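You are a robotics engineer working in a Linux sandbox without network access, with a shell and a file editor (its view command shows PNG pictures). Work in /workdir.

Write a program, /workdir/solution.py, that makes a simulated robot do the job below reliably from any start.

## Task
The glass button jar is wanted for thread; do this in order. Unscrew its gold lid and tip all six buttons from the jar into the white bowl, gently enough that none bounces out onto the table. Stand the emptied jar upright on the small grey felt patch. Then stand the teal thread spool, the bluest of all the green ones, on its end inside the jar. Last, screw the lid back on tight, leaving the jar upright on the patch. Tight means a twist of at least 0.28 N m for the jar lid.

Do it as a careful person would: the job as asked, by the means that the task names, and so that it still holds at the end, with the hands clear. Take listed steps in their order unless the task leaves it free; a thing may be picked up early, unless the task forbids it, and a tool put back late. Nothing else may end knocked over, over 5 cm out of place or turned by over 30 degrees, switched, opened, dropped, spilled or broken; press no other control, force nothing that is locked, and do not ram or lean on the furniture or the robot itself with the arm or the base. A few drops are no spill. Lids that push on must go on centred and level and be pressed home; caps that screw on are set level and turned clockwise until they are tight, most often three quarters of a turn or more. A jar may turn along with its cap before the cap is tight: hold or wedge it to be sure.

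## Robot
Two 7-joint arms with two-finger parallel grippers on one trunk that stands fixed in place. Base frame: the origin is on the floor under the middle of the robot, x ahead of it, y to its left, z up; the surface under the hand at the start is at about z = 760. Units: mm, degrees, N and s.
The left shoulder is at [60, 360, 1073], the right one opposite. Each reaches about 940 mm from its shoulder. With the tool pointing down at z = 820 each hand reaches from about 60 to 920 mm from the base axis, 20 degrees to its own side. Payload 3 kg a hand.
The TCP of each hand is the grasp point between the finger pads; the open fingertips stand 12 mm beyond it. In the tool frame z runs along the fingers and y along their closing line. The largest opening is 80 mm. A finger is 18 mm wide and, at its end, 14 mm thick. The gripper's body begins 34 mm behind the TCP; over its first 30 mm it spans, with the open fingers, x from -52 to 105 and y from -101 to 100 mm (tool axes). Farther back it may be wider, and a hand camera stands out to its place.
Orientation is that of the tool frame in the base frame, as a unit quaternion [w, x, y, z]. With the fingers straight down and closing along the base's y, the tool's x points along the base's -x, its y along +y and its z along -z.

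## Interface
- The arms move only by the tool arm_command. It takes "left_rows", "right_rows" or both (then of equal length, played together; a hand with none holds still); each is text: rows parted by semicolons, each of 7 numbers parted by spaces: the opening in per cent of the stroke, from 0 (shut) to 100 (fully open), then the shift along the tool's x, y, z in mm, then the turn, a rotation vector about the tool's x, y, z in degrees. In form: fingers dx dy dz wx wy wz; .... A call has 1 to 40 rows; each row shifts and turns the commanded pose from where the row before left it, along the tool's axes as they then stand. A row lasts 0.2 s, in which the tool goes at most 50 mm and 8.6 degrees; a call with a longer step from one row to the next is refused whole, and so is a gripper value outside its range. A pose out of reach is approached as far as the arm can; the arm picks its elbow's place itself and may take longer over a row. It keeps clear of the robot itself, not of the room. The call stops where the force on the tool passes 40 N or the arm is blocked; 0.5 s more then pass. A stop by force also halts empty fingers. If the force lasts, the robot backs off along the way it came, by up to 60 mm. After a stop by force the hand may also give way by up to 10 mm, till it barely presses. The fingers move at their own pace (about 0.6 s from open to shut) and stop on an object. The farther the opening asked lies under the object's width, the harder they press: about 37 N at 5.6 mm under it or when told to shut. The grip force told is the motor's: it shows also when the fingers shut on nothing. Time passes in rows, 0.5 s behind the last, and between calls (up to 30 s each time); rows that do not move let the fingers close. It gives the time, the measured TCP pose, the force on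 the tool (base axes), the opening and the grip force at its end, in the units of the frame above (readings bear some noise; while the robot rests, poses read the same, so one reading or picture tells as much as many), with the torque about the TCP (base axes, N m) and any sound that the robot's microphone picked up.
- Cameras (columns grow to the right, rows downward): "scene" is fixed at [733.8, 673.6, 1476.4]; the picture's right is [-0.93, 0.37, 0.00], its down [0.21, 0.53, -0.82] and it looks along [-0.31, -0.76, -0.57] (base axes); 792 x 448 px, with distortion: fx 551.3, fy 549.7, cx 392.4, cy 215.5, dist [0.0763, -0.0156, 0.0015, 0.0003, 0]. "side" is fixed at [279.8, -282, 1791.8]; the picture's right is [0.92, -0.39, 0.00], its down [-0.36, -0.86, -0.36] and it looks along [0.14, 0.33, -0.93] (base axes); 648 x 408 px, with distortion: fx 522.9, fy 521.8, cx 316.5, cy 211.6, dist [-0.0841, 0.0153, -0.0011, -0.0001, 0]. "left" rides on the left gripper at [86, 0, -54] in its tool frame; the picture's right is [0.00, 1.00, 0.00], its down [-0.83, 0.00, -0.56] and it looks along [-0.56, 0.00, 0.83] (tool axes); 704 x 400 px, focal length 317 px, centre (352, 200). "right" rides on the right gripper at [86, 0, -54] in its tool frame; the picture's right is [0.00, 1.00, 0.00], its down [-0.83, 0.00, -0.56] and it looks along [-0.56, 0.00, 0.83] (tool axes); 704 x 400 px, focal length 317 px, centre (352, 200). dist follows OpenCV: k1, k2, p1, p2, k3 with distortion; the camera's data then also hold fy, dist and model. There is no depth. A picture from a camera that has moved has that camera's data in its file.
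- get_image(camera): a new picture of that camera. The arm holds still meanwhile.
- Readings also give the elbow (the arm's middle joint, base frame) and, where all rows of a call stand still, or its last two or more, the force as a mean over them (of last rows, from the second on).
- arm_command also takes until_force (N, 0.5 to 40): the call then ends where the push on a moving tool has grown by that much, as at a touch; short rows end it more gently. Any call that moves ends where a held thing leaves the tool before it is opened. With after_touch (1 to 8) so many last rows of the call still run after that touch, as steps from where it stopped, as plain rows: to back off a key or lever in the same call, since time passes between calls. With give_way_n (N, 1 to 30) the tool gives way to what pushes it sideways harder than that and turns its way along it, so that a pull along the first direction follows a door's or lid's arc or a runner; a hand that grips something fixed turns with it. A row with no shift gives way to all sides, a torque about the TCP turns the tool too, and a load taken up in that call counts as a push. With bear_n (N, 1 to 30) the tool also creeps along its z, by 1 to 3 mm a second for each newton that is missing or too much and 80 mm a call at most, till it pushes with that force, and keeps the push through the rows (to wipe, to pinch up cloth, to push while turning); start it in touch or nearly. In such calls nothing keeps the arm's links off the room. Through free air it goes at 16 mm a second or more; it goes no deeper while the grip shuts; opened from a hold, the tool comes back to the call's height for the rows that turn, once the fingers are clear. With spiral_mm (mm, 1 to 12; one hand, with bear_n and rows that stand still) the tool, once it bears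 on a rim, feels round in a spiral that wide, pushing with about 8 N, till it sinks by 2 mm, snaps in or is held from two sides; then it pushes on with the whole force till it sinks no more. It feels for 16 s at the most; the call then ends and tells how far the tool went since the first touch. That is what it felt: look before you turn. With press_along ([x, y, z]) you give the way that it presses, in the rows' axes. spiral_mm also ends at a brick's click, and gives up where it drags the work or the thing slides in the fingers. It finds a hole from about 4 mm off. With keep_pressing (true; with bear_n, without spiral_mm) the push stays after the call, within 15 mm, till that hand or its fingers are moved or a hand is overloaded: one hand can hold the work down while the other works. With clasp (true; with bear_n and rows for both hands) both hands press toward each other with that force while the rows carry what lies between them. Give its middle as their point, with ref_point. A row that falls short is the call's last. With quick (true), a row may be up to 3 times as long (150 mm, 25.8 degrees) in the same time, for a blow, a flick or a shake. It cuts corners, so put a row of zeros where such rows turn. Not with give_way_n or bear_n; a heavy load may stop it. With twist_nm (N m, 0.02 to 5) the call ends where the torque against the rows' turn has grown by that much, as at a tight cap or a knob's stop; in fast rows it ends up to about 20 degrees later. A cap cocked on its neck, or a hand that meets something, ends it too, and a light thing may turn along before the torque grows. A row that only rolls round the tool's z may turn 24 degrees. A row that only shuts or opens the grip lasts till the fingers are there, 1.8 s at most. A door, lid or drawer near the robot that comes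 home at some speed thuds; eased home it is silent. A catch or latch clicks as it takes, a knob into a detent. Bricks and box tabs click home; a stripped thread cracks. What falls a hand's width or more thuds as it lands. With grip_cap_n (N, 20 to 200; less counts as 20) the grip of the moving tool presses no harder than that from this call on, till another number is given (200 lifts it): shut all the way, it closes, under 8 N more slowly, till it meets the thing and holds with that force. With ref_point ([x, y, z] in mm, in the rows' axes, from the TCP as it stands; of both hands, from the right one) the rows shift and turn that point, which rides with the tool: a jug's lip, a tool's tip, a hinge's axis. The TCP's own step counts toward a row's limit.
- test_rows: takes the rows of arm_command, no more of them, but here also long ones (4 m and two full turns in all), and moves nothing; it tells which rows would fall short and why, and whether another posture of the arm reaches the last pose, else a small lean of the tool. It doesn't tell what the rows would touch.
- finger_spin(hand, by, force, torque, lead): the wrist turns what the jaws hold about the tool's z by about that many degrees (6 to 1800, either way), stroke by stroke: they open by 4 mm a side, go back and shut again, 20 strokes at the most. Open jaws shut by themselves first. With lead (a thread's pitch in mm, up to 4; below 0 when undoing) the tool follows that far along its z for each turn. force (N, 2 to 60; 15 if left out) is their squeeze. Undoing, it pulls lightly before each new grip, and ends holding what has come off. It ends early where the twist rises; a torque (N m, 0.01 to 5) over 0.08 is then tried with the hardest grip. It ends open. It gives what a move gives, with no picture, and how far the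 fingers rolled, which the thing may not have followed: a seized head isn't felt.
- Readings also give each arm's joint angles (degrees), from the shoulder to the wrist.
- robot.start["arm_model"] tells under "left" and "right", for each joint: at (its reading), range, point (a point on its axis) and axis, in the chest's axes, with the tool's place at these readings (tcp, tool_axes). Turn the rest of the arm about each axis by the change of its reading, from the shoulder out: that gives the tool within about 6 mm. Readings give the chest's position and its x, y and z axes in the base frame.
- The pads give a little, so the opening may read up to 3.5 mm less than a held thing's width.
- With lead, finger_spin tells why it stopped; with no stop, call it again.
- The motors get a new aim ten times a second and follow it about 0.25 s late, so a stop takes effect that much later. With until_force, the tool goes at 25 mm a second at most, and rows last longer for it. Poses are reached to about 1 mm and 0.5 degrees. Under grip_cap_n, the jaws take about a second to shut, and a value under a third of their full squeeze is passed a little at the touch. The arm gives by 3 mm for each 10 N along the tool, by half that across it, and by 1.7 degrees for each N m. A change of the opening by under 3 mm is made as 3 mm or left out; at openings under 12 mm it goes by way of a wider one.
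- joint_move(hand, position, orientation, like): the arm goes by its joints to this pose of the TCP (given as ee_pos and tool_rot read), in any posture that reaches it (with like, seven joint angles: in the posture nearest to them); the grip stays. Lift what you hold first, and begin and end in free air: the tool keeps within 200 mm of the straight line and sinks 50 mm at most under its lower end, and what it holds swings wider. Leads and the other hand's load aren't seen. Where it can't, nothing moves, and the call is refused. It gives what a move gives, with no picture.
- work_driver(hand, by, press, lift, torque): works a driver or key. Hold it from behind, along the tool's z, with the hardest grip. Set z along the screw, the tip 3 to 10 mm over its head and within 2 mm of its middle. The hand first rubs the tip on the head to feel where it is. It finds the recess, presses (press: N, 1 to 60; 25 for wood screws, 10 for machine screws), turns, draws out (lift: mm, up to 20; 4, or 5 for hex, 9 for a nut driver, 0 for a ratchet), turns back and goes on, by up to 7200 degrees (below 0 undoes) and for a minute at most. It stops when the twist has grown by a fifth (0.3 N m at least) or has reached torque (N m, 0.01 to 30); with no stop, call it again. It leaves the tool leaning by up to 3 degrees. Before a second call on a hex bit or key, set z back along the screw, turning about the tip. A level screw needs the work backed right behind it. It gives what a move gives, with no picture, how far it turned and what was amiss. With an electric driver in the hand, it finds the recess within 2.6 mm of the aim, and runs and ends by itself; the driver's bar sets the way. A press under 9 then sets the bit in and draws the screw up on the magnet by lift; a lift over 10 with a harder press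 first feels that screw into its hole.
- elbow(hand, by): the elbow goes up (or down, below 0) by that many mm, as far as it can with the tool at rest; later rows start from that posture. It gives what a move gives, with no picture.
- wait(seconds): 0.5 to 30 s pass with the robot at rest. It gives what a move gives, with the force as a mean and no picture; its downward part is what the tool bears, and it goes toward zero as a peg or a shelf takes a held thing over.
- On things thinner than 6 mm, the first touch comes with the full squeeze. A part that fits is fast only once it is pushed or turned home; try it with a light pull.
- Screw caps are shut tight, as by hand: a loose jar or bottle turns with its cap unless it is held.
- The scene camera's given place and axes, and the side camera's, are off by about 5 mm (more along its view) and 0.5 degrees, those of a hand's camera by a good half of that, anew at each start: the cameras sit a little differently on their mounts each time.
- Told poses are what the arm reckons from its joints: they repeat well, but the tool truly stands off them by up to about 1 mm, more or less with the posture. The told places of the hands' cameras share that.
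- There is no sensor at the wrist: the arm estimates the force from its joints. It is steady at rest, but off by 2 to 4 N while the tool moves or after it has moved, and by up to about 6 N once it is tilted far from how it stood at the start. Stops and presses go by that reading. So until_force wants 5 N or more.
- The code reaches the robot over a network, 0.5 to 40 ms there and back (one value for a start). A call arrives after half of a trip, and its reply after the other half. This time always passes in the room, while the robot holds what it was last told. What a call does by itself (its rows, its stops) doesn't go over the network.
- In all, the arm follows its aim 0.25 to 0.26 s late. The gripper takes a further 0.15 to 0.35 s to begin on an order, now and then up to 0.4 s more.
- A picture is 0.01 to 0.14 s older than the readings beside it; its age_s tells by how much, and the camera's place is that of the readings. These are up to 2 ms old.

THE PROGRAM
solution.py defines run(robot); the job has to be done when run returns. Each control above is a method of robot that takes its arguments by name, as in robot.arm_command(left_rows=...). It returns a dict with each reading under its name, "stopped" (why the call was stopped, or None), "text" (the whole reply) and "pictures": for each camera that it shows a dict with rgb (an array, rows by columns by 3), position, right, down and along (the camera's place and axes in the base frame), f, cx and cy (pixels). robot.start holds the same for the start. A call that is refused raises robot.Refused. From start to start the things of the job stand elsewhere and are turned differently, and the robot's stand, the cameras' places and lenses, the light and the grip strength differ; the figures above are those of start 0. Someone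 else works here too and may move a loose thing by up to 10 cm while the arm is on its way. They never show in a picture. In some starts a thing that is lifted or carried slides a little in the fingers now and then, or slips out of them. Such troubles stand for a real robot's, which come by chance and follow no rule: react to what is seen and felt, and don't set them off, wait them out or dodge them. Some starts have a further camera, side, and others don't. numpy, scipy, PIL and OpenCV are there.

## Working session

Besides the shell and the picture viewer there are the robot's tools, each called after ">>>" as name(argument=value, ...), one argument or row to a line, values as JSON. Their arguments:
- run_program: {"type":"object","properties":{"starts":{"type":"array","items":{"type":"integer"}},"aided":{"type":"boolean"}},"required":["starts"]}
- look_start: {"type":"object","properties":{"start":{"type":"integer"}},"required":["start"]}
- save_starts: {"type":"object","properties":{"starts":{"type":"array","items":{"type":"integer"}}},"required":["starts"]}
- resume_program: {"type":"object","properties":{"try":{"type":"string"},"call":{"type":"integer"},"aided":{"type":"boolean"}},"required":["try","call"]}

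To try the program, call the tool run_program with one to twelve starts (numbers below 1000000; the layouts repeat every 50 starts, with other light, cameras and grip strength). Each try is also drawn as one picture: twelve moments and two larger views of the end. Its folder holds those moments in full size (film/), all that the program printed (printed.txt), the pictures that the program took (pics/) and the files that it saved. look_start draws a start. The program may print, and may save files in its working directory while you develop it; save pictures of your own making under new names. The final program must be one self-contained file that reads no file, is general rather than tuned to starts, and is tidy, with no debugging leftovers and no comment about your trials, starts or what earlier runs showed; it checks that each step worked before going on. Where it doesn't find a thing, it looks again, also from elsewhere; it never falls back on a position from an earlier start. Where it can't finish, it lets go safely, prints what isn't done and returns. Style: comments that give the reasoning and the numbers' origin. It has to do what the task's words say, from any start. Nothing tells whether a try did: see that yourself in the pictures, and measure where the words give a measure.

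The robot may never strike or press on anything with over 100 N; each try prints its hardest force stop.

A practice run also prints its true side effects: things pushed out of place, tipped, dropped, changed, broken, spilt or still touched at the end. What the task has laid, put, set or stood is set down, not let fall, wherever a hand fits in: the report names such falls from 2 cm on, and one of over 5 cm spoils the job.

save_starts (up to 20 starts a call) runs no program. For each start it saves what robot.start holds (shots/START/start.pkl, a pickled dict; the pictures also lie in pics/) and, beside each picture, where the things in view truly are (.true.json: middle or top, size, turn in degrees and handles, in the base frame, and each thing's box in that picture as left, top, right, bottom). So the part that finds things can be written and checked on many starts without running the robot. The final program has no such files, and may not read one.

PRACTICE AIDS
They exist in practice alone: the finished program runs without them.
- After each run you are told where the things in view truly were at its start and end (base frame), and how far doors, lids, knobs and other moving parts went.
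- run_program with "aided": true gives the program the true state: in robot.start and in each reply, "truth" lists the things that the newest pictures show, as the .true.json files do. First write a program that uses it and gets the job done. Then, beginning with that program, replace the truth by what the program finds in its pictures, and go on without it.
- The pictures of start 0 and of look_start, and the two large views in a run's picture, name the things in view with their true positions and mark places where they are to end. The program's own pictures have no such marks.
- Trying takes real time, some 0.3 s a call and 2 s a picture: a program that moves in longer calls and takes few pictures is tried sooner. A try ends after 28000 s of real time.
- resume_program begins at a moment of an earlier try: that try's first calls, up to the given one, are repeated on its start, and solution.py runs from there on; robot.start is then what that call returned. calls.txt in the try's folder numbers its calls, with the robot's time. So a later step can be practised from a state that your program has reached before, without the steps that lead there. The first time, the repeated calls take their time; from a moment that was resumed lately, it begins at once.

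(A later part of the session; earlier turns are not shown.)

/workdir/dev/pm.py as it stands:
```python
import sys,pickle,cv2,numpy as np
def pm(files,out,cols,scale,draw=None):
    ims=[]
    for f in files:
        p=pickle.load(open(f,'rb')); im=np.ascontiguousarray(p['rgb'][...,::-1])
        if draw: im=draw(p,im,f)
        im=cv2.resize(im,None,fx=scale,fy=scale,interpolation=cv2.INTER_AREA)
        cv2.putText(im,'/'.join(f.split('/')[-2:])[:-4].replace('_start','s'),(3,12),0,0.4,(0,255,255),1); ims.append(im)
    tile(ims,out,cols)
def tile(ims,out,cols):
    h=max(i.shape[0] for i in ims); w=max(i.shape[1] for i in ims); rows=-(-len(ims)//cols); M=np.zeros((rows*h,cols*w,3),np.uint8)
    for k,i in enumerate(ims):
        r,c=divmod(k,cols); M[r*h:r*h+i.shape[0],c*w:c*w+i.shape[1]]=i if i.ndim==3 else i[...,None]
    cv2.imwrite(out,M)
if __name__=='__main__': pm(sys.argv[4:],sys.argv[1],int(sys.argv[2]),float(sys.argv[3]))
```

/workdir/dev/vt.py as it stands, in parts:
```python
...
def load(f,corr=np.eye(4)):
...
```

```bash
cd /workdir; ls runs/047_start50 | head -80; cat runs/047_start50/printed.txt | head -30; ./lg 047_start50 100 240 | cut -c1-220 | head -120
```

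```text
003_survey_left.pkl
005_survey_left.pkl
008_survey_right.pkl
010_survey_right.pkl
013_survey_left.pkl
015_survey_left.pkl
018_survey_right.pkl
020_survey_right.pkl
023_survey_left.pkl
025_survey_left.pkl
028_survey_right.pkl
030_survey_right.pkl
034_see_jar_left.pkl
036_calibrate_left.pkl
038_calibrate_left.pkl
043_calibrate_left.pkl
045_see_felt_left.pkl
048_see_bowl_left.pkl
050_see_jar_left.pkl
055_calibrate_right.pkl
058_calibrate_right.pkl
061_calibrate_right.pkl
065_see_jar_left.pkl
073_hold_jar_right.pkl
075_hold_jar_right.pkl
077_hold_jar_right.pkl
086_open_jar_left.pkl
1010_see_felt_left.pkl
1015_see_felt_left.pkl
1017_see_felt_left.pkl
1019_see_jar_left.pkl
1025_shift_jar_left.pkl
1038_see_felt_left.pkl
1040_see_jar_left.pkl
1045_shift_jar_left.pkl
1056_see_felt_left.pkl
1061_see_felt_left.pkl
1063_see_felt_left.pkl
1065_see_jar_left.pkl
1071_shift_jar_left.pkl
119_see_jar_in_hand_right.pkl
122_see_jar_in_hand_right.pkl
127_see_bowl_left.pkl
132_see_bowl_left.pkl
140_see_jar_in_hand_right.pkl
142_see_jar_in_hand_right.pkl
144_see_jar_in_hand_right.pkl
149_see_jar_in_hand_right.pkl
152_see_felt_left.pkl
158_see_jar_in_hand_right.pkl
169_see_felt_left.pkl
171_see_jar_left.pkl
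177_shift_jar_left.pkl
188_see_felt_left.pkl
193_see_felt_left.pkl
195_see_felt_left.pkl
197_see_jar_left.pkl
203_shift_jar_left.pkl
216_see_felt_left.pkl
218_see_jar_left.pkl
224_shift_jar_left.pkl
240_see_felt_left.pkl
242_see_jar_left.pkl
248_shift_jar_left.pkl
261_see_felt_left.pkl
263_see_jar_left.pkl
269_shift_jar_left.pkl
280_see_felt_left.pkl
285_see_felt_left.pkl
287_see_felt_left.pkl
289_see_jar_left.pkl
295_shift_jar_left.pkl
308_see_felt_left.pkl
310_see_jar_left.pkl
316_shift_jar_left.pkl
332_see_felt_left.pkl
334_see_jar_left.pkl
340_shift_jar_left.pkl
353_see_felt_left.pkl
355_see_felt_left.pkl
While standing the emptied jar on the felt: the jar is not on the felt
While standing the emptied jar on the felt: the jar is not on the felt
While standing the spool in the jar: the left hand was stopped: stopped in row 6 (left hand): the held thing left the tool; the commanded pose is now the measured one
While standing the spool in the jar: the jar is not on the felt
While standing the spool in the jar: the jar is not on the felt
While standing the spool in the jar: the jar is not on the felt
While standing the spool in the jar: the jar is not on the felt
While standing the spool in the jar: the jar is not on the felt
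While standing the spool in the jar: the jar is not on the felt
While standing the spool in the jar: the jar is not on the felt
Not done: standing the spool in the jar, screwing the lid on, leaving the jar on the felt
 100 128.3 grip_lid [428.9 71.5 863.7]
 100 128.3 take left lid T[428.9 71.5 863.7]  54
 101 129.9 left.fingers 0 opening 53.0 
 101 129.9 <grip_lid -> [427.9 72. 863.7] 
 103 136.0 left.fingers 70 opening 69.9 
 104 140.1 grip_lid [427.9 72. 864.6]
 104 140.1 take left lid T[427.9 72. 864.6]  54
 105 141.8 left.fingers 0 opening 53.1 
 105 141.8 <grip_lid -> [427.3 72.4 864.6] 
 107 148.4 left.feel T[426.6 73. 880.3] z[32 -27 -91] -> False T[428.2 72.8 881.2] z[32 -27 -91] 
 108 150.1 lid_spots 
 108 150.1 holds [372.9 200.7 763.] ((40,-40),(10,-50),(-10,-50))
 108 150.1 <holds -> [10] 
 108 150.1 <lid_spots -> [20] 
 108 150.1 put_aside left [20]
 110 154.7 set_down left T[520.3 171.6 775.1] z[-8 -41 -91]
 112 158.5 STOP arm_command stopped in row 12 (left hand): the force on the tool changed by as much as was asked; the commanded pose now lies on the r
 112 158.5 left.feel T[520.3 171.6 760.1] z[-8 -41 -91] -> True T[520.4 172.3 776.5] z[-8 -41 -91] 
 113 159.4 left.fingers 79 opening 78.7 
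 114 160.5 pour 
 118 167.3 see_jar_in_hand 
 119 167.3 shot 119_see_jar_in_hand_right.pkl
 119 167.3 <see_jar_in_hand -> . 
 119 167.3 plan_pour 
 120 167.3 <plan_pour -> ((100,-25),[4]) 
 121 174.8 tip (100,-25) True
 121 174.8 see_jar_in_hand 
 122 174.8 shot 122_see_jar_in_hand_right.pkl
 122 174.8 <see_jar_in_hand -> . 
 122 174.8 find_bowl [602.4 -218.3 760.] 15 -> (None,0.06) 
 123 176.0 <tip -> False 
 123 176.0 see_bowl 
 127 181.4 shot 127_see_bowl_left.pkl
 127 181.4 find_bowl [602.4 -218.3 811.] 110 -> (T[689.4 -272.3 760.] ,0.56) 
 132 187.1 shot 132_see_bowl_left.pkl
 132 187.1 find_bowl [689.4 -272.3 811.] 110 -> (T[695.4 -279.8 760.] ,0.67) 
 132 187.1 <see_bowl [695.4 -279.8 760.] err [-1.6 -0.8] 
 137 195.3 plan_pour 
 138 195.3 <plan_pour -> ((140,-75),[4]) 
 139 198.9 tip (140,-75) True
 139 198.9 see_jar_in_hand 
 140 198.9 shot 140_see_jar_in_hand_right.pkl
 140 198.9 <see_jar_in_hand -> . 
 140 198.9 find_bowl [695.4 -279.8 760.] 15 -> (T[697.4 -280.8 760.] ,0.75) 
 141 202.2 see_jar_in_hand 
 142 202.2 shot 142_see_jar_in_hand_right.pkl
 142 202.2 <see_jar_in_hand -> . 
 142 202.2 find_bowl [697.4 -280.8 760.] 15 -> (T[694.9 -280.3 760.] ,0.51) 
 143 204.8 see_jar_in_hand 
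 144 204.8 shot 144_see_jar_in_hand_right.pkl
 144 204.8 <see_jar_in_hand -> . 
 144 204.8 find_bowl [694.9 -280.3 760.] 15 -> (T[692.4 -279.8 760.] ,0.58) 
 146 212.1 TEXT heard: thud, thud, thud, thud
 148 221.3 see_jar_in_hand 
 149 221.3 shot 149_see_jar_in_hand_right.pkl
 149 221.3 <see_jar_in_hand -> . 
 149 221.3 <tip -> True 
 149 221.3 check_empty 
 149 221.3 jar_to_felt 
 149 221.3 see_felt 
 152 224.9 shot 152_see_felt_left.pkl
 152 224.9 find_felt [372.9 200.7 760.] 110 [784. -356.2 903.2] T[372.9 200.7 763.]  -> (T[372.9 200.7 763.] ,0.71) 
 152 224.9 <see_felt [372.9 200.7 763.] err [-2.1 0.7] 
 154 229.7 felt_places 
 154 229.7 holds [372.9 200.7 763.] ((40,-40),(10,-50),(-10,-50))
 154 229.7 <holds -> [7] 
 154 229.7 <felt_places -> ([372.9 200.7 763.]) 
 154 229.7 carry_jar right ([372.9 200.7 763.])
 157 240.2 see_jar_in_hand 
 158 240.2 shot 158_see_jar_in_hand_right.pkl
 158 240.2 <see_jar_in_hand -> . 
 158 240.2 set_down right T[369.2 192.8 837.1] z[17 98 -3]
 160 244.0 STOP arm_command stopped in row 12 (right hand): the force on the tool changed by as much as was asked; the commanded pose now lies on the 
 160 244.0 right.feel T[369.2 192.8 822.1] z[17 98 -3] -> True T[369.9 192.2 838.3] z[17 98 -3] 
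 161 245.1 right.fingers 80 opening 79.8 
 161 245.1 <carry_jar -> True 
 161 245.1 release_jar 
 162 245.8 right.fingers 80 opening 79.8 
 167 258.6 see_felt 
 169 261.1 shot 169_see_felt_left.pkl
 169 261.1 find_felt [372.9 200.7 760.] 110 [373.6 200.3 763.] T[372.9 200.7 763.]  -> (T[392.9 194.7 763.] ,0.69) 
 169 261.1 <see_felt [392.9 194.7 763.] err [17.9 -5.3] 
 169 261.1 see_jar 
 171 262.4 shot 171_see_jar_left.pkl
 171 262.4 find_lid 864 [373.6 200.3 861.] 110 [6] 
 171 262.4 find_ring 763 [373.6 200.3 861.] 110 [6] -> T[371.7 200.2 762.9]  
 171 262.4 <see_jar [371.7 200.2 763.] err [-1.3 0.2] 
 171 262.4 felt_places 
 171 262.4 holds [392.9 194.7 763.] ((40,-40),(10,-50),(-10,-50))
 171 262.4 <holds -> [13] 
 171 262.4 <felt_places -> ([392.9 194.7 763.]) 
 171 262.4 shift_jar ([392.9 194.7 763.])
 172 263.6 left.fingers 80 opening 78.7 
 177 270.7 shot 177_shift_jar_left.pkl
 177 270.7 find_lid 864 [371.7 200.2 763.] 60 [6] 
 177 270.7 find_ring 763 [371.7 200.2 763.] 60 [6] -> T[372.6 199.4 763.2]  
 178 271.7 descend left T[373.3 199. 862.3] z[-37 21 -91]
 179 273.8 left.feel T[373.3 199. 862.3] z[-37 21 -91] -> False T[373.4 199.5 862.5] z[-37 21 -91] 
 180 274.5 take left jar T[372.6 199.4 763.]  48
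 181 276.4 left.fingers 0 opening 47.8 
 182 277.5 set_down left T[393.6 194.2 862.3] z[-36 21 -91] 5
 184 280.8 STOP arm_command stopped in row 7 (left hand): the force on the tool changed by as much as was asked; the commanded pose now lies on the ro
 184 280.8 left.feel T[393.6 194.2 847.3] z[-36 21 -91] -> True T[393.8 193.6 862.8] z[-36 21 -91] 
 185 281.9 left.fingers 73 opening 72.8 
 186 283.1 see_felt 
 188 284.4 shot 188_see_felt_left.pkl
 188 284.4 find_felt [392.9 194.7 760.] 110 [393.1 194.2 763.] T[392.9 194.7 763.]  -> (T[310.9 186.7 763.] ,0.74) 
 193 292.0 shot 193_see_felt_left.pkl
 193 292.0 find_felt [310.9 186.7 760.] 110 [393.1 194.2 763.] T[392.9 194.7 763.]  -> (T[394.9 192.7 763.] ,0.57) 
 195 293.6 shot 195_see_felt_left.pkl
 195 293.6 find_felt [394.9 192.7 760.] 110 [393.1 194.2 763.] T[392.9 194.7 763.]  -> (T[374.9 198.7 763.] ,0.74) 
 195 293.6 <see_felt [374.9 198.7 763.] err [-0.1 -1.3] 
 195 293.6 see_jar 
 197 294.9 shot 197_see_jar_left.pkl
 197 294.9 find_lid 864 [393.1 194.2 861.] 110 [6] 
 197 294.9 find_ring 763 [393.1 194.2 861.] 110 [6] -> T[391.5 194. 763.2]  
 197 294.9 <see_jar [391.5 194. 763.] err [-1.5 0.] 
 197 294.9 felt_places 
 197 294.9 holds [374.9 198.7 763.] ((40,-40),(10,-50),(-10,-50))
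 197 294.9 <holds -> [12] 
```

```bash
cd /workdir; R=runs/047_start50; python3 dev/pm.py /tmp/a.png 2 1 $R/152_*.pkl $R/169_*.pkl $R/188_*.pkl $R/193_*.pkl $R/195_*.pkl $R/216_*.pkl; ls $R | grep -v pkl; ls $R/film
```

```text
calls.txt
film
film.png
jms.pk
log.txt
pics
poses.txt
printed.txt
solution.py
state_0_survey.st
state_114_pour.st
state_149_check_empty.st
state_237_check_empty.st
state_329_check_empty.st
state_361_spool_to_jar.st
state_414_spool_to_jar.st
state_509_spool_to_jar.st
state_604_spool_to_jar.st
state_63_open_jar.st
state_698_spool_to_jar.st
state_795_spool_to_jar.st
state_893_spool_to_jar.st
state_989_spool_to_jar.st
00_0s.png
01_52s.png
02_90s.png
03_150s.png
04_239s.png
05_331s.png
06_506s.png
07_657s.png
08_810s.png
09_999s.png
10_1166s.png
11_1422s.png
```

View /tmp/a.png

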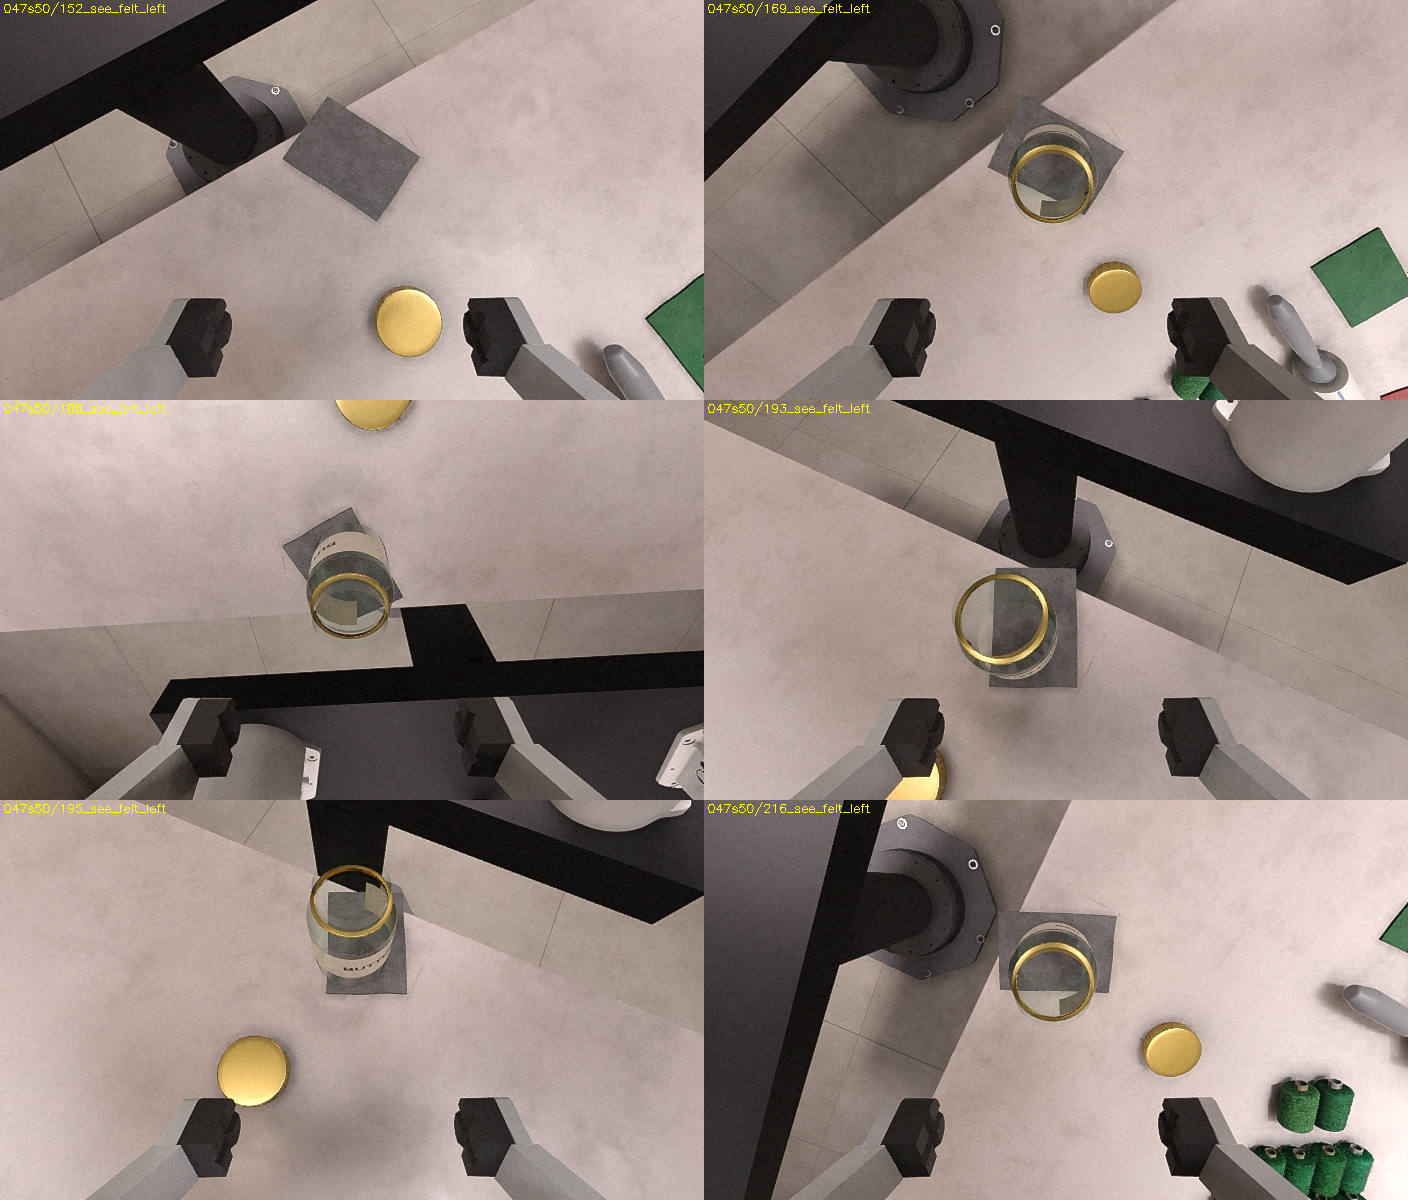

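```bash
cd /workdir; R=runs/047_start50; cat dev/vt.py | head -50; python3 - <<'E'
import pickle,glob
for f in ['008_survey_right','018_survey_right','048_see_bowl_left','122_see_jar_in_hand_right','127_see_bowl_left','132_see_bowl_left','140_see_jar_in_hand_right','144_see_jar_in_hand_right','149_see_jar_in_hand_right']:
    d=pickle.load(open(f'runs/047_start50/{f}.pkl','rb'))
    t=d.get('truth')
    print(f,[ (k['name'],k.get('middle') or k.get('top'),k.get('tilt')) for k in (t if isinstance(t,list) else t.values()) if 'bowl' in k['name'] or 'tape' in k['name']])
E
python3 dev/pm.py /tmp/a.png 2 1 $R/048_*.pkl $R/127_*.pkl $R/132_*.pkl $R/140_*.pkl $R/144_*.pkl $R/149_*.pkl
```

```text
import sys,glob,pickle,re,os
sys.path.insert(0,'/workdir/dev')
exec(''.join(open(f).read() for f in sorted(glob.glob('/workdir/src/[a-e]_*.py'))))
from pm import tile
np.set_printoptions(precision=2,suppress=True,linewidth=170)
_g={}
def load(f,corr=np.eye(4)):
    p=pickle.load(open(f,'rb')); d=os.path.dirname(f); side=f[:-4].split('_')[-1]
    if 'gains' in p: g=p['gains']; corr=p['corr']
    else:
        if (d,side) not in _g: _g[d,side]=table_tint(pickle.load(open(glob.glob(f'{d}/*survey_{side}.pkl')[0],'rb')))
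        g=_g[d,side]
    s=Shot(p,corr,g); s.hide_gripper(p['tcp'],p.get('opening',80),p.get('margin',4)); s.p=p; s.f=f
    s.name='/'.join(f.split('/')[-2:])[:-4].replace('_start','s')
    s.T={}
    for t in p['truth'] or []:
        if t['name']=='thread spool' and t['size'][0]!=35 or t['name']=='felt patch' and t['size'][:2]!=[73,103]: continue
        s.T[t['name']]=dict(t,c=np.array(t['centre'],float))
    return s
def files(pat,runs='01[67]*'): return sorted(glob.glob(f'/workdir/runs/{runs}/{pat}.pkl'))
def bgr(s): return np.ascontiguousarray(s.rgb[...,::-1].clip(0,255).astype(np.uint8))
def lab(im,t): cv2.putText(im,t,(3,12),0,0.4,(0,255,255),1); return im
008_survey_right [('damping bowl', None, 0)]
018_survey_right [('damping bowl', None, 0)]
048_see_bowl_left [('damping bowl', None, 0)]
122_see_jar_in_hand_right [('damping bowl', None, 0), ('tape dispenser', None, 0), ('sticky tape roll', None, 9)]
127_see_bowl_left [('damping bowl', None, 0), ('tape dispenser', None, 0), ('sticky tape roll', None, 9)]
132_see_bowl_left [('damping bowl', None, 0), ('tape dispenser', None, 0), ('sticky tape roll', None, 9)]
140_see_jar_in_hand_right [('damping bowl', None, 0), ('sticky tape roll', None, 12), ('tape dispenser', None, 1)]
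144_see_jar_in_hand_right [('damping bowl', None, 0), ('sticky tape roll', None, 9), ('tape dispenser', None, 0)]
149_see_jar_in_hand_right [('damping bowl', None, 0), ('sticky tape roll', None, 22), ('tape dispenser', None, 0)]
```

View /tmp/a.png

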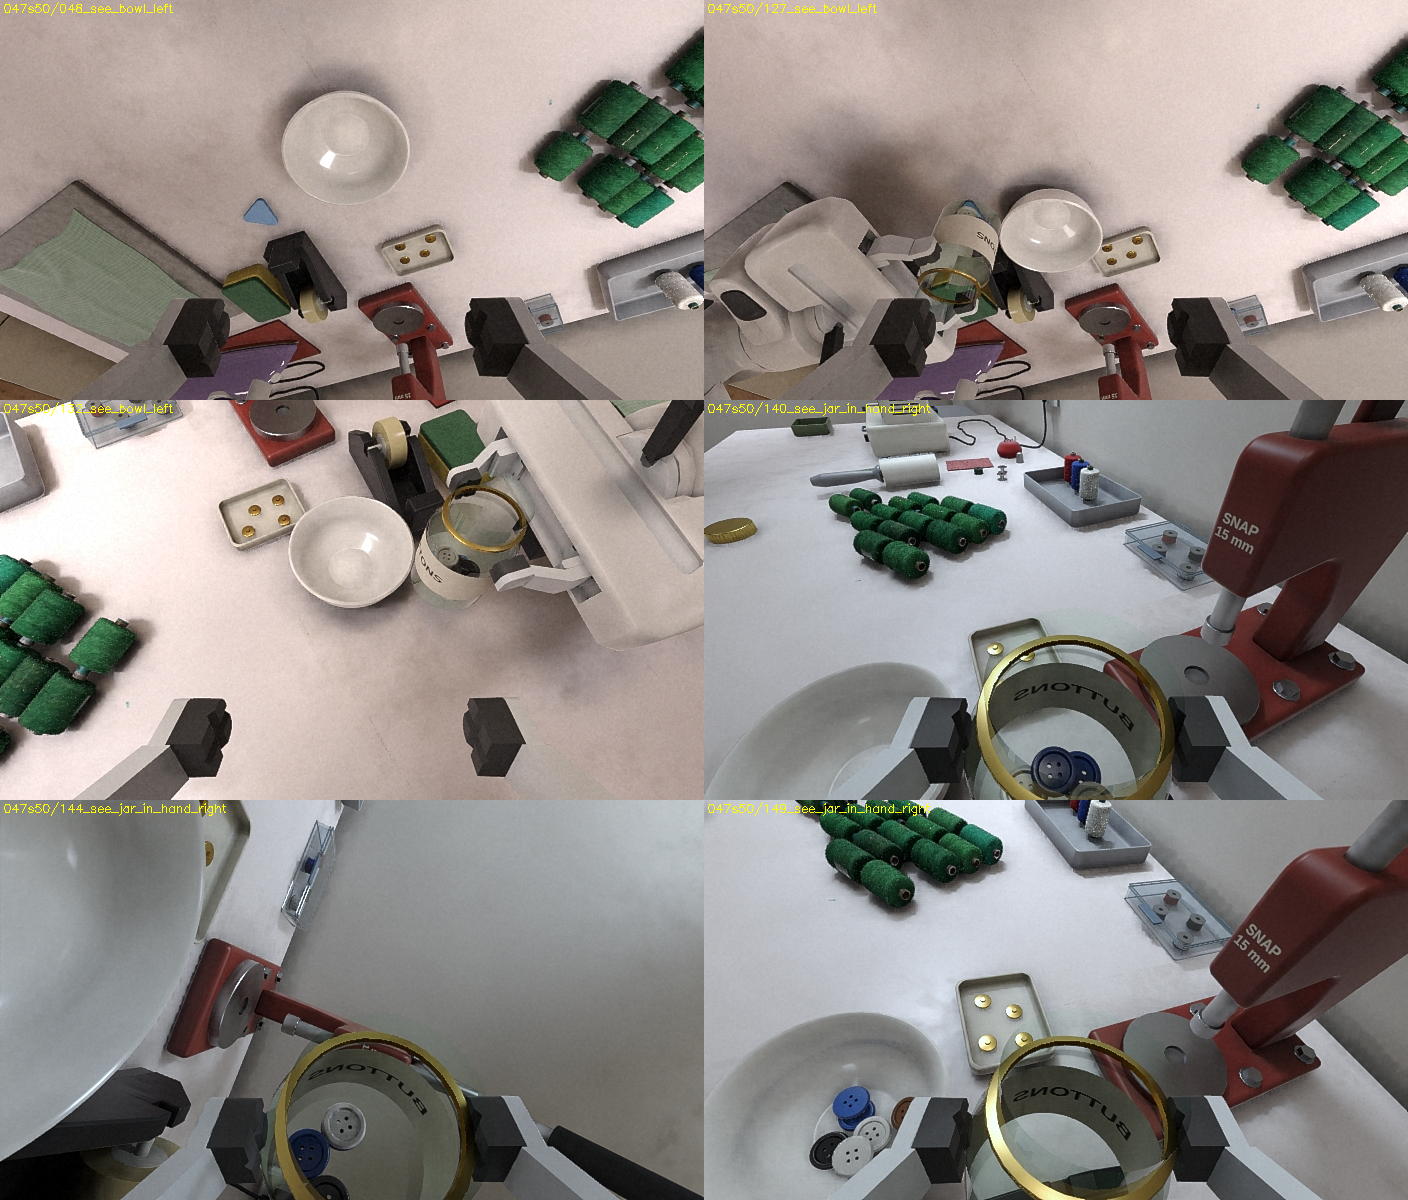

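```bash
cd /workdir; R=runs/047_start50; python3 - <<'E'
import pickle,glob
for f in sorted(glob.glob('runs/047_start50/[01][0-9][0-9]_*.pkl')):
    d=pickle.load(open(f,'rb'))
    t=d.get('truth')
    r=[(k['name'][:12],k['centre'],k.get('tilt'),k.get('turned')) for k in t if 'bowl' in k['name'] or 'tape' in k['name']]
    if r: print(f.split('/')[-1][:28],r)
E
awk '$1>=114 && $1<=158' $R/poses.txt | cut -c1-200
```

```text
003_survey_left.pkl [('damping bowl', [607.0, -220.0, 786.0], 0, None), ('sticky tape ', [792.0, -383.0, 805.0], 9, None), ('tape dispens', [770.0, -380.0, 787.0], 0, None)]
005_survey_left.pkl [('damping bowl', [607.0, -220.0, 786.0], 0, None), ('sticky tape ', [792.0, -383.0, 805.0], 9, None), ('tape dispens', [770.0, -380.0, 787.0], 0, None)]
008_survey_right.pkl [('damping bowl', [607.0, -220.0, 786.0], 0, None)]
010_survey_right.pkl [('damping bowl', [607.0, -220.0, 786.0], 0, None)]
013_survey_left.pkl [('damping bowl', [607.0, -220.0, 786.0], 0, None)]
015_survey_left.pkl [('damping bowl', [607.0, -220.0, 786.0], 0, None)]
018_survey_right.pkl [('damping bowl', [607.0, -220.0, 786.0], 0, None)]
020_survey_right.pkl [('damping bowl', [607.0, -220.0, 786.0], 0, None)]
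023_survey_left.pkl [('damping bowl', [607.0, -220.0, 786.0], 0, None)]
025_survey_left.pkl [('damping bowl', [607.0, -220.0, 786.0], 0, None)]
028_survey_right.pkl [('damping bowl', [607.0, -220.0, 786.0], 0, None)]
030_survey_right.pkl [('damping bowl', [607.0, -220.0, 786.0], 0, None)]
034_see_jar_left.pkl [('damping bowl', [607.0, -220.0, 786.0], 0, None), ('taped bottle', [709.0, 16.0, 777.0], 90, None), ('taped bottle', [736.0, 36.0, 777.0], 90, None)]
036_calibrate_left.pkl [('damping bowl', [607.0, -220.0, 786.0], 0, None), ('taped bottle', [709.0, 16.0, 777.0], 90, None), ('taped bottle', [736.0, 36.0, 777.0], 90, None)]
038_calibrate_left.pkl [('damping bowl', [607.0, -220.0, 786.0], 0, None), ('taped bottle', [709.0, 16.0, 777.0], 90, None)]
043_calibrate_left.pkl [('damping bowl', [607.0, -220.0, 786.0], 0, None), ('taped bottle', [709.0, 16.0, 777.0], 90, None), ('taped bottle', [736.0, 36.0, 777.0], 90, None)]
045_see_felt_left.pkl [('damping bowl', [607.0, -220.0, 786.0], 0, None), ('taped bottle', [709.0, 16.0, 777.0], 90, None)]
048_see_bowl_left.pkl [('damping bowl', [607.0, -220.0, 786.0], 0, None)]
050_see_jar_left.pkl [('damping bowl', [607.0, -220.0, 786.0], 0, None), ('taped bottle', [709.0, 16.0, 777.0], 90, None), ('taped bottle', [736.0, 36.0, 777.0], 90, None)]
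055_calibrate_right.pkl [('damping bowl', [607.0, -220.0, 786.0], 0, None), ('taped bottle', [709.0, 16.0, 777.0], 90, None)]
058_calibrate_right.pkl [('damping bowl', [607.0, -220.0, 786.0], 0, None), ('taped bottle', [709.0, 16.0, 777.0], 90, None), ('taped bottle', [736.0, 36.0, 777.0], 90, None), ('taped forest', [754.0, 126.0, 776.0], 90, None)]
061_calibrate_right.pkl [('damping bowl', [607.0, -220.0, 786.0], 0, None), ('taped bottle', [709.0, 16.0, 777.0], 90, None), ('taped bottle', [736.0, 36.0, 777.0], 90, None)]
065_see_jar_left.pkl [('damping bowl', [607.0, -220.0, 786.0], 0, None), ('taped bottle', [709.0, 16.0, 777.0], 90, None), ('taped bottle', [736.0, 36.0, 777.0], 90, None)]
073_hold_jar_right.pkl [('damping bowl', [607.0, -220.0, 786.0], 0, None), ('taped bottle', [709.0, 16.0, 777.0], 90, None), ('taped bottle', [736.0, 36.0, 777.0], 90, None)]
075_hold_jar_right.pkl [('damping bowl', [607.0, -220.0, 786.0], 0, None), ('taped bottle', [709.0, 16.0, 777.0], 90, None), ('taped bottle', [736.0, 36.0, 777.0], 90, None)]
077_hold_jar_right.pkl [('damping bowl', [607.0, -220.0, 786.0], 0, None), ('taped bottle', [709.0, 16.0, 777.0], 90, None), ('taped bottle', [736.0, 36.0, 777.0], 90, None)]
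086_open_jar_left.pkl [('damping bowl', [607.0, -220.0, 786.0], 0, None), ('taped bottle', [709.0, 16.0, 777.0], 90, None)]
119_see_jar_in_hand_right.pk [('damping bowl', [607.0, -220.0, 786.0], 0, None), ('taped bottle', [709.0, 16.0, 777.0], 90, None)]
122_see_jar_in_hand_right.pk [('damping bowl', [696.0, -278.0, 786.0], 0, None), ('tape dispens', [770.0, -380.0, 787.0], 0, None), ('sticky tape ', [792.0, -383.0, 805.0], 9, None)]
127_see_bowl_left.pkl [('damping bowl', [697.0, -279.0, 786.0], 0, None), ('tape dispens', [770.0, -380.0, 787.0], 0, None), ('sticky tape ', [792.0, -383.0, 805.0], 9, None)]
132_see_bowl_left.pkl [('damping bowl', [697.0, -279.0, 786.0], 0, None), ('tape dispens', [770.0, -380.0, 787.0], 0, None), ('sticky tape ', [792.0, -383.0, 805.0], 9, None)]
140_see_jar_in_hand_right.pk [('damping bowl', [697.0, -279.0, 786.0], 0, None), ('sticky tape ', [793.0, -393.0, 806.0], 12, None), ('tape dispens', [772.0, -382.0, 788.0], 1, None)]
142_see_jar_in_hand_right.pk [('damping bowl', [697.0, -279.0, 786.0], 0, None), ('sticky tape ', [793.0, -392.0, 805.0], 9, None), ('tape dispens', [772.0, -382.0, 787.0], 0, None)]
144_see_jar_in_hand_right.pk [('damping bowl', [697.0, -279.0, 786.0], 0, None), ('sticky tape ', [794.0, -392.0, 805.0], 9, None), ('tape dispens', [772.0, -382.0, 787.0], 0, None)]
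149_see_jar_in_hand_right.pk [('damping bowl', [697.0, -279.0, 786.0], 0, None), ('sticky tape ', [792.0, -392.0, 805.0], 22, None), ('tape dispens', [772.0, -382.0, 787.0], 0, None)]
152_see_felt_left.pkl [('damping bowl', [697.0, -279.0, 786.0], 0, None), ('sticky tape ', [792.0, -393.0, 805.0], 24, None), ('tape dispens', [772.0, -382.0, 787.0], 0, None)]
158_see_jar_in_hand_right.pk [('damping bowl', [697.0, -279.0, 786.0], 0, None), ('taped bottle', [709.0, 16.0, 777.0], 90, None), ('taped forest', [754.0, 126.0, 776.0], 90, None)]
169_see_felt_left.pkl [('damping bowl', [697.0, -279.0, 786.0], 0, None), ('taped bottle', [709.0, 16.0, 777.0], 90, None), ('taped forest', [754.0, 126.0, 776.0], 90, None)]
171_see_jar_left.pkl [('damping bowl', [697.0, -279.0, 786.0], 0, None), ('taped bottle', [709.0, 16.0, 777.0], 90, None), ('taped forest', [754.0, 126.0, 776.0], 90, None)]
177_shift_jar_left.pkl [('damping bowl', [697.0, -279.0, 786.0], 0, None), ('taped bottle', [709.0, 16.0, 777.0], 90, None), ('taped forest', [754.0, 126.0, 776.0], 90, None)]
188_see_felt_left.pkl [('damping bowl', [697.0, -279.0, 786.0], 0, None), ('taped bottle', [709.0, 16.0, 777.0], 90, None), ('taped forest', [754.0, 126.0, 776.0], 90, None)]
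193_see_felt_left.pkl [('damping bowl', [697.0, -279.0, 786.0], 0, None), ('taped forest', [754.0, 126.0, 776.0], 90, None)]
195_see_felt_left.pkl [('damping bowl', [697.0, -279.0, 786.0], 0, None), ('taped forest', [754.0, 126.0, 776.0], 90, None)]
197_see_jar_left.pkl [('damping bowl', [697.0, -279.0, 786.0], 0, None), ('taped forest', [754.0, 126.0, 776.0], 90, None)]
114 arm_c L [519.9,172.4,855.9] o78.7 F[2.7,3.4,0.1] M[-0.28,0.07,-0.13] q[24,14,-6,136,48,36,-123] R [429.6,63.7,813.3] o62.6 F[-1.0,-5.1,-1.0] M[0.63,-0.03,-0.19] q[25,38,6,126,106,74,14]
115 joint L [509.7,264.3,971.7] o78.7 F[4.3,1.4,1.6] M[0.09,0.08,-0.2] q[19,-2,-15,136,30,58,-82] R [429.6,63.7,813.4] o62.6 F[-1.1,-4.3,-0.8] M[0.61,-0.07,-0.18] q[25,38,6,126,106,74,14]
116 joint L [435.8,388.2,1067.9] o78.7 F[2.7,2.6,2.0] M[-0.02,0.03,-0.09] q[1,-18,-11,137,11,80,-42] R [429.6,63.8,813.3] o62.6 F[-0.8,-4.9,-0.8] M[0.54,-0.03,-0.16] q[25,38,6,126,106,74,14]
117 joint L [299.9,500.5,1150.6] o78.7 F[2.5,1.6,-1.0] M[-0.19,-0.07,-0.23] q[-15,-35,-10,137,-6,102,-2] R [429.5,63.7,813.4] o62.6 F[-1.2,-5.6,0.0] M[0.45,0.09,-0.17] q[25,38,6,126,106,74,14]
118 arm_c L [300.3,500.1,1150.5] o78.7 F[2.5,1.9,-0.6] M[-0.15,-0.07,-0.17] q[-15,-34,-10,137,-6,102,-2] R [429.5,63.5,835.4] o61.1 F[-0.6,-4.3,-1.7] M[0.48,0.08,-0.14] q[25,34,6,128,106,73,16]
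121 arm_c L [300.2,499.7,1150.3] o78.7 F[3.3,1.6,-0.8] M[-0.14,0.25,-0.08] q[-15,-35,-10,137,-6,102,-2] R [617.6,-327.5,876.7] o61.1 F[-2.0,-3.7,-1.8] M[0.12,0.2,0.14] q[-10,44,-11,114,95,108,34]
123 arm_c L [300.1,499.8,1150.3] o78.7 F[3.5,1.9,-0.9] M[-0.28,0.24,-0.15] q[-15,-35,-10,137,-6,102,-2] R [622.1,-343.2,892.0] o61.1 F[-1.3,-3.7,-2.4] M[0.5,0.01,0.07] q[-5,36,-16,118,89,95,27]
124 joint L [454.9,316.3,1178.3] o78.7 F[1.6,2.6,-0.2] M[-0.31,0.12,0.05] q[12,-24,-7,126,2,86,0] R [622.2,-342.9,892.6] o61.1 F[-1.6,-4.1,-2.1] M[0.62,0.01,0.09] q[-5,35,-16,118,89,95,27]
125 joint L [459.9,32.5,1215.9] o78.7 F[-0.3,1.1,0.6] M[-0.1,-0.04,0.01] q[40,-14,-4,115,11,70,2] R [622.1,-343.0,892.7] o61.1 F[-1.5,-4.7,-1.1] M[0.51,0.02,0.09] q[-5,35,-16,118,89,95,27]
126 joint L [551.4,-189.3,1022.3] o78.7 F[3.6,2.0,2.3] M[-0.19,0.33,0.09] q[48,35,1,76,-2,65,20] R [622.3,-342.8,892.6] o61.1 F[-1.0,-4.4,-0.6] M[0.46,0.01,0.14] q[-5,35,-16,118,89,95,27]
128 joint L [559.8,-193.3,1084.9] o78.7 F[3.0,0.3,1.9] M[-0.02,0.21,0.08] q[41,26,12,86,-27,52,5] R [622.2,-342.5,892.6] o61.1 F[-1.2,-4.1,-0.6] M[0.47,0.0,0.15] q[-5,35,-16,118,89,95,27]
129 joint L [516.4,-222.8,1153.5] o78.7 F[3.0,2.8,-0.2] M[-0.05,0.08,0.02] q[35,18,23,97,-53,39,-9] R [622.2,-342.5,892.6] o61.1 F[-1.2,-4.3,-0.5] M[0.45,0.01,0.17] q[-5,35,-16,118,89,95,27]
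130 joint L [554.8,-216.7,1074.1] o78.7 F[3.1,3.7,1.2] M[-0.18,0.16,0.05] q[33,25,20,98,-82,30,-37] R [622.4,-342.6,892.6] o61.1 F[-1.3,-4.3,-1.1] M[0.52,0.02,0.15] q[-5,35,-16,118,89,95,27]
131 joint L [556.6,-195.3,968.0] o78.7 F[3.6,2.6,0.9] M[-0.03,-0.01,0.03] q[31,32,17,100,-113,20,-65] R [622.4,-342.5,892.6] o61.1 F[-1.3,-4.5,-1.1] M[0.54,0.03,0.18] q[-5,35,-16,118,89,95,27]
133 joint L [570.5,-99.3,1248.3] o78.7 F[4.6,5.9,-0.3] M[0.04,-0.44,-0.13] q[32,2,17,111,-108,43,-48] R [622.3,-342.3,892.8] o61.1 F[-1.2,-4.4,-0.7] M[0.46,0.05,0.2] q[-5,35,-16,118,89,95,27]
134 joint L [468.3,73.0,1471.5] o78.7 F[4.3,5.0,-1.4] M[0.09,-0.89,0.01] q[30,-28,18,122,-103,66,-32] R [622.4,-342.2,892.6] o61.1 F[-1.0,-4.6,-1.2] M[0.51,0.11,0.32] q[-5,35,-16,118,89,95,27]
135 joint L [510.7,341.9,1351.6] o78.7 F[2.6,2.8,-1.0] M[-0.17,-0.34,0.21] q[8,-30,14,127,-69,78,-25] R [622.5,-342.3,892.6] o61.1 F[-1.1,-4.3,-1.2] M[0.44,0.1,0.26] q[-5,35,-16,118,89,95,27]
136 joint L [403.1,496.2,1223.9] o78.7 F[2.7,-0.7,0.5] M[-0.16,-0.01,0.1] q[-13,-32,10,132,-35,90,-18] R [622.5,-342.3,892.7] o61.1 F[-1.1,-4.4,-1.2] M[0.41,0.11,0.28] q[-5,35,-16,118,89,95,27]
137 joint L [300.1,500.2,1149.9] o78.7 F[2.9,0.8,0.4] M[-0.04,0.02,-0.1] q[-34,-34,5,137,-2,102,-10] R [622.5,-342.4,892.7] o61.1 F[-1.0,-4.1,-1.1] M[0.41,0.15,0.27] q[-5,35,-16,118,89,95,27]
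139 arm_c L [300.0,500.1,1150.1] o78.7 F[2.7,1.3,1.1] M[0.01,0.02,-0.21] q[-34,-34,5,137,-2,102,-10] R [785.7,-361.8,893.0] o60.5 F[-1.7,-1.2,-1.9] M[0.35,0.02,0.36] q[-6,51,-12,89,101,86,41]
141 arm_c L [299.9,500.1,1150.1] o78.7 F[2.2,0.9,0.3] M[-0.02,-0.08,-0.21] q[-34,-34,5,137,-2,102,-10] R [751.8,-337.1,881.1] o60.5 F[-6.3,-3.4,2.4] M[0.41,0.41,-0.05] q[6,38,-17,108,112,66,-26]
143 arm_c L [300.1,500.0,1150.1] o78.7 F[1.7,1.2,0.2] M[-0.14,-0.08,-0.1] q[-34,-34,5,137,-2,102,-10] R [716.9,-303.2,895.3] o60.5 F[-0.8,-3.1,-1.9] M[0.33,0.01,0.38] q[17,30,-19,123,141,61,-84]
145 arm_c L [300.0,500.0,1150.1] o78.7 F[1.7,1.0,0.3] M[-0.11,-0.09,-0.11] q[-34,-34,5,137,-2,102,-10] R [709.7,-300.9,898.8] o60.5 F[-1.6,-2.5,-2.3] M[0.3,0.05,0.25] q[19,29,-20,126,150,65,-100]
146 arm_c L [300.0,500.0,1150.1] o78.7 F[2.3,0.4,0.7] M[0.01,0.0,-0.05] q[-34,-34,5,137,-2,102,-10] R [694.0,-286.5,936.8] o60.5 F[-1.4,-4.2,-2.0] M[0.2,-0.03,0.23] q[23,29,-24,132,156,85,-140]
147 arm_c L [300.2,500.0,1150.1] o78.7 F[2.5,0.1,0.4] M[-0.1,0.07,-0.15] q[-34,-34,5,137,-2,102,-10] R [693.5,-287.1,938.8] o60.5 F[-1.0,-2.5,-1.7] M[0.2,0.02,0.31] q[22,28,-23,133,156,84,-140]
148 arm_c L [299.6,500.4,1150.0] o78.7 F[1.4,-0.5,-1.0] M[-0.04,0.01,-0.08] q[-34,-34,5,137,-2,102,-10] R [784.9,-356.9,903.0] o59.8 F[1.6,0.9,16.2] M[-0.04,-0.41,0.02] q[-2,45,-14,92,94,75,37]
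150 joint L [442.5,366.7,1075.3] o78.7 F[2.2,1.6,-1.3] M[-0.31,0.03,-0.12] q[-2,-7,2,124,-1,96,-6] R [784.6,-355.8,903.1] o59.8 F[1.7,2.9,15.7] M[0.11,-0.48,0.13] q[-2,45,-14,92,94,75,37]
151 joint L [463.5,147.6,942.0] o78.7 F[2.9,0.2,-0.3] M[-0.05,0.1,-0.07] q[30,19,-2,112,-1,90,-2] R [784.0,-356.2,903.2] o59.8 F[2.3,2.5,15.2] M[0.16,-0.42,0.24] q[-2,45,-14,92,94,75,37]
153 joint L [442.2,362.4,1076.0] o78.7 F[2.7,1.3,-1.4] M[-0.24,-0.01,-0.08] q[7,-8,-6,124,-4,96,-2] R [783.7,-356.2,903.2] o59.8 F[2.0,1.5,15.2] M[0.07,-0.43,0.24] q[-2,45,-14,92,94,75,37]
154 joint L [301.0,498.9,1149.8] o78.7 F[1.4,0.8,0.6] M[-0.15,-0.06,-0.11] q[-15,-34,-10,137,-7,102,-2] R [784.1,-356.2,903.1] o59.8 F[1.1,2.5,16.4] M[0.04,-0.35,0.25] q[-2,45,-14,92,94,75,37]
156 arm_c L [301.2,498.4,1149.9] o78.7 F[0.0,0.4,1.7] M[0.0,-0.17,-0.04] q[-15,-34,-10,137,-7,102,-2] R [381.0,179.2,905.3] o59.8 F[1.0,-5.1,-2.3] M[0.45,0.01,0.22] q[36,25,16,131,148,59,-1]
157 arm_c L [301.1,498.5,1149.9] o78.7 F[-0.6,1.3,1.1] M[-0.17,-0.24,0.0] q[-15,-34,-10,137,-7,102,-2] R [369.6,193.1,861.8] o59.8 F[0.4,-3.7,-1.9] M[0.34,0.16,0.29] q[39,33,15,128,149,63,-4]
```

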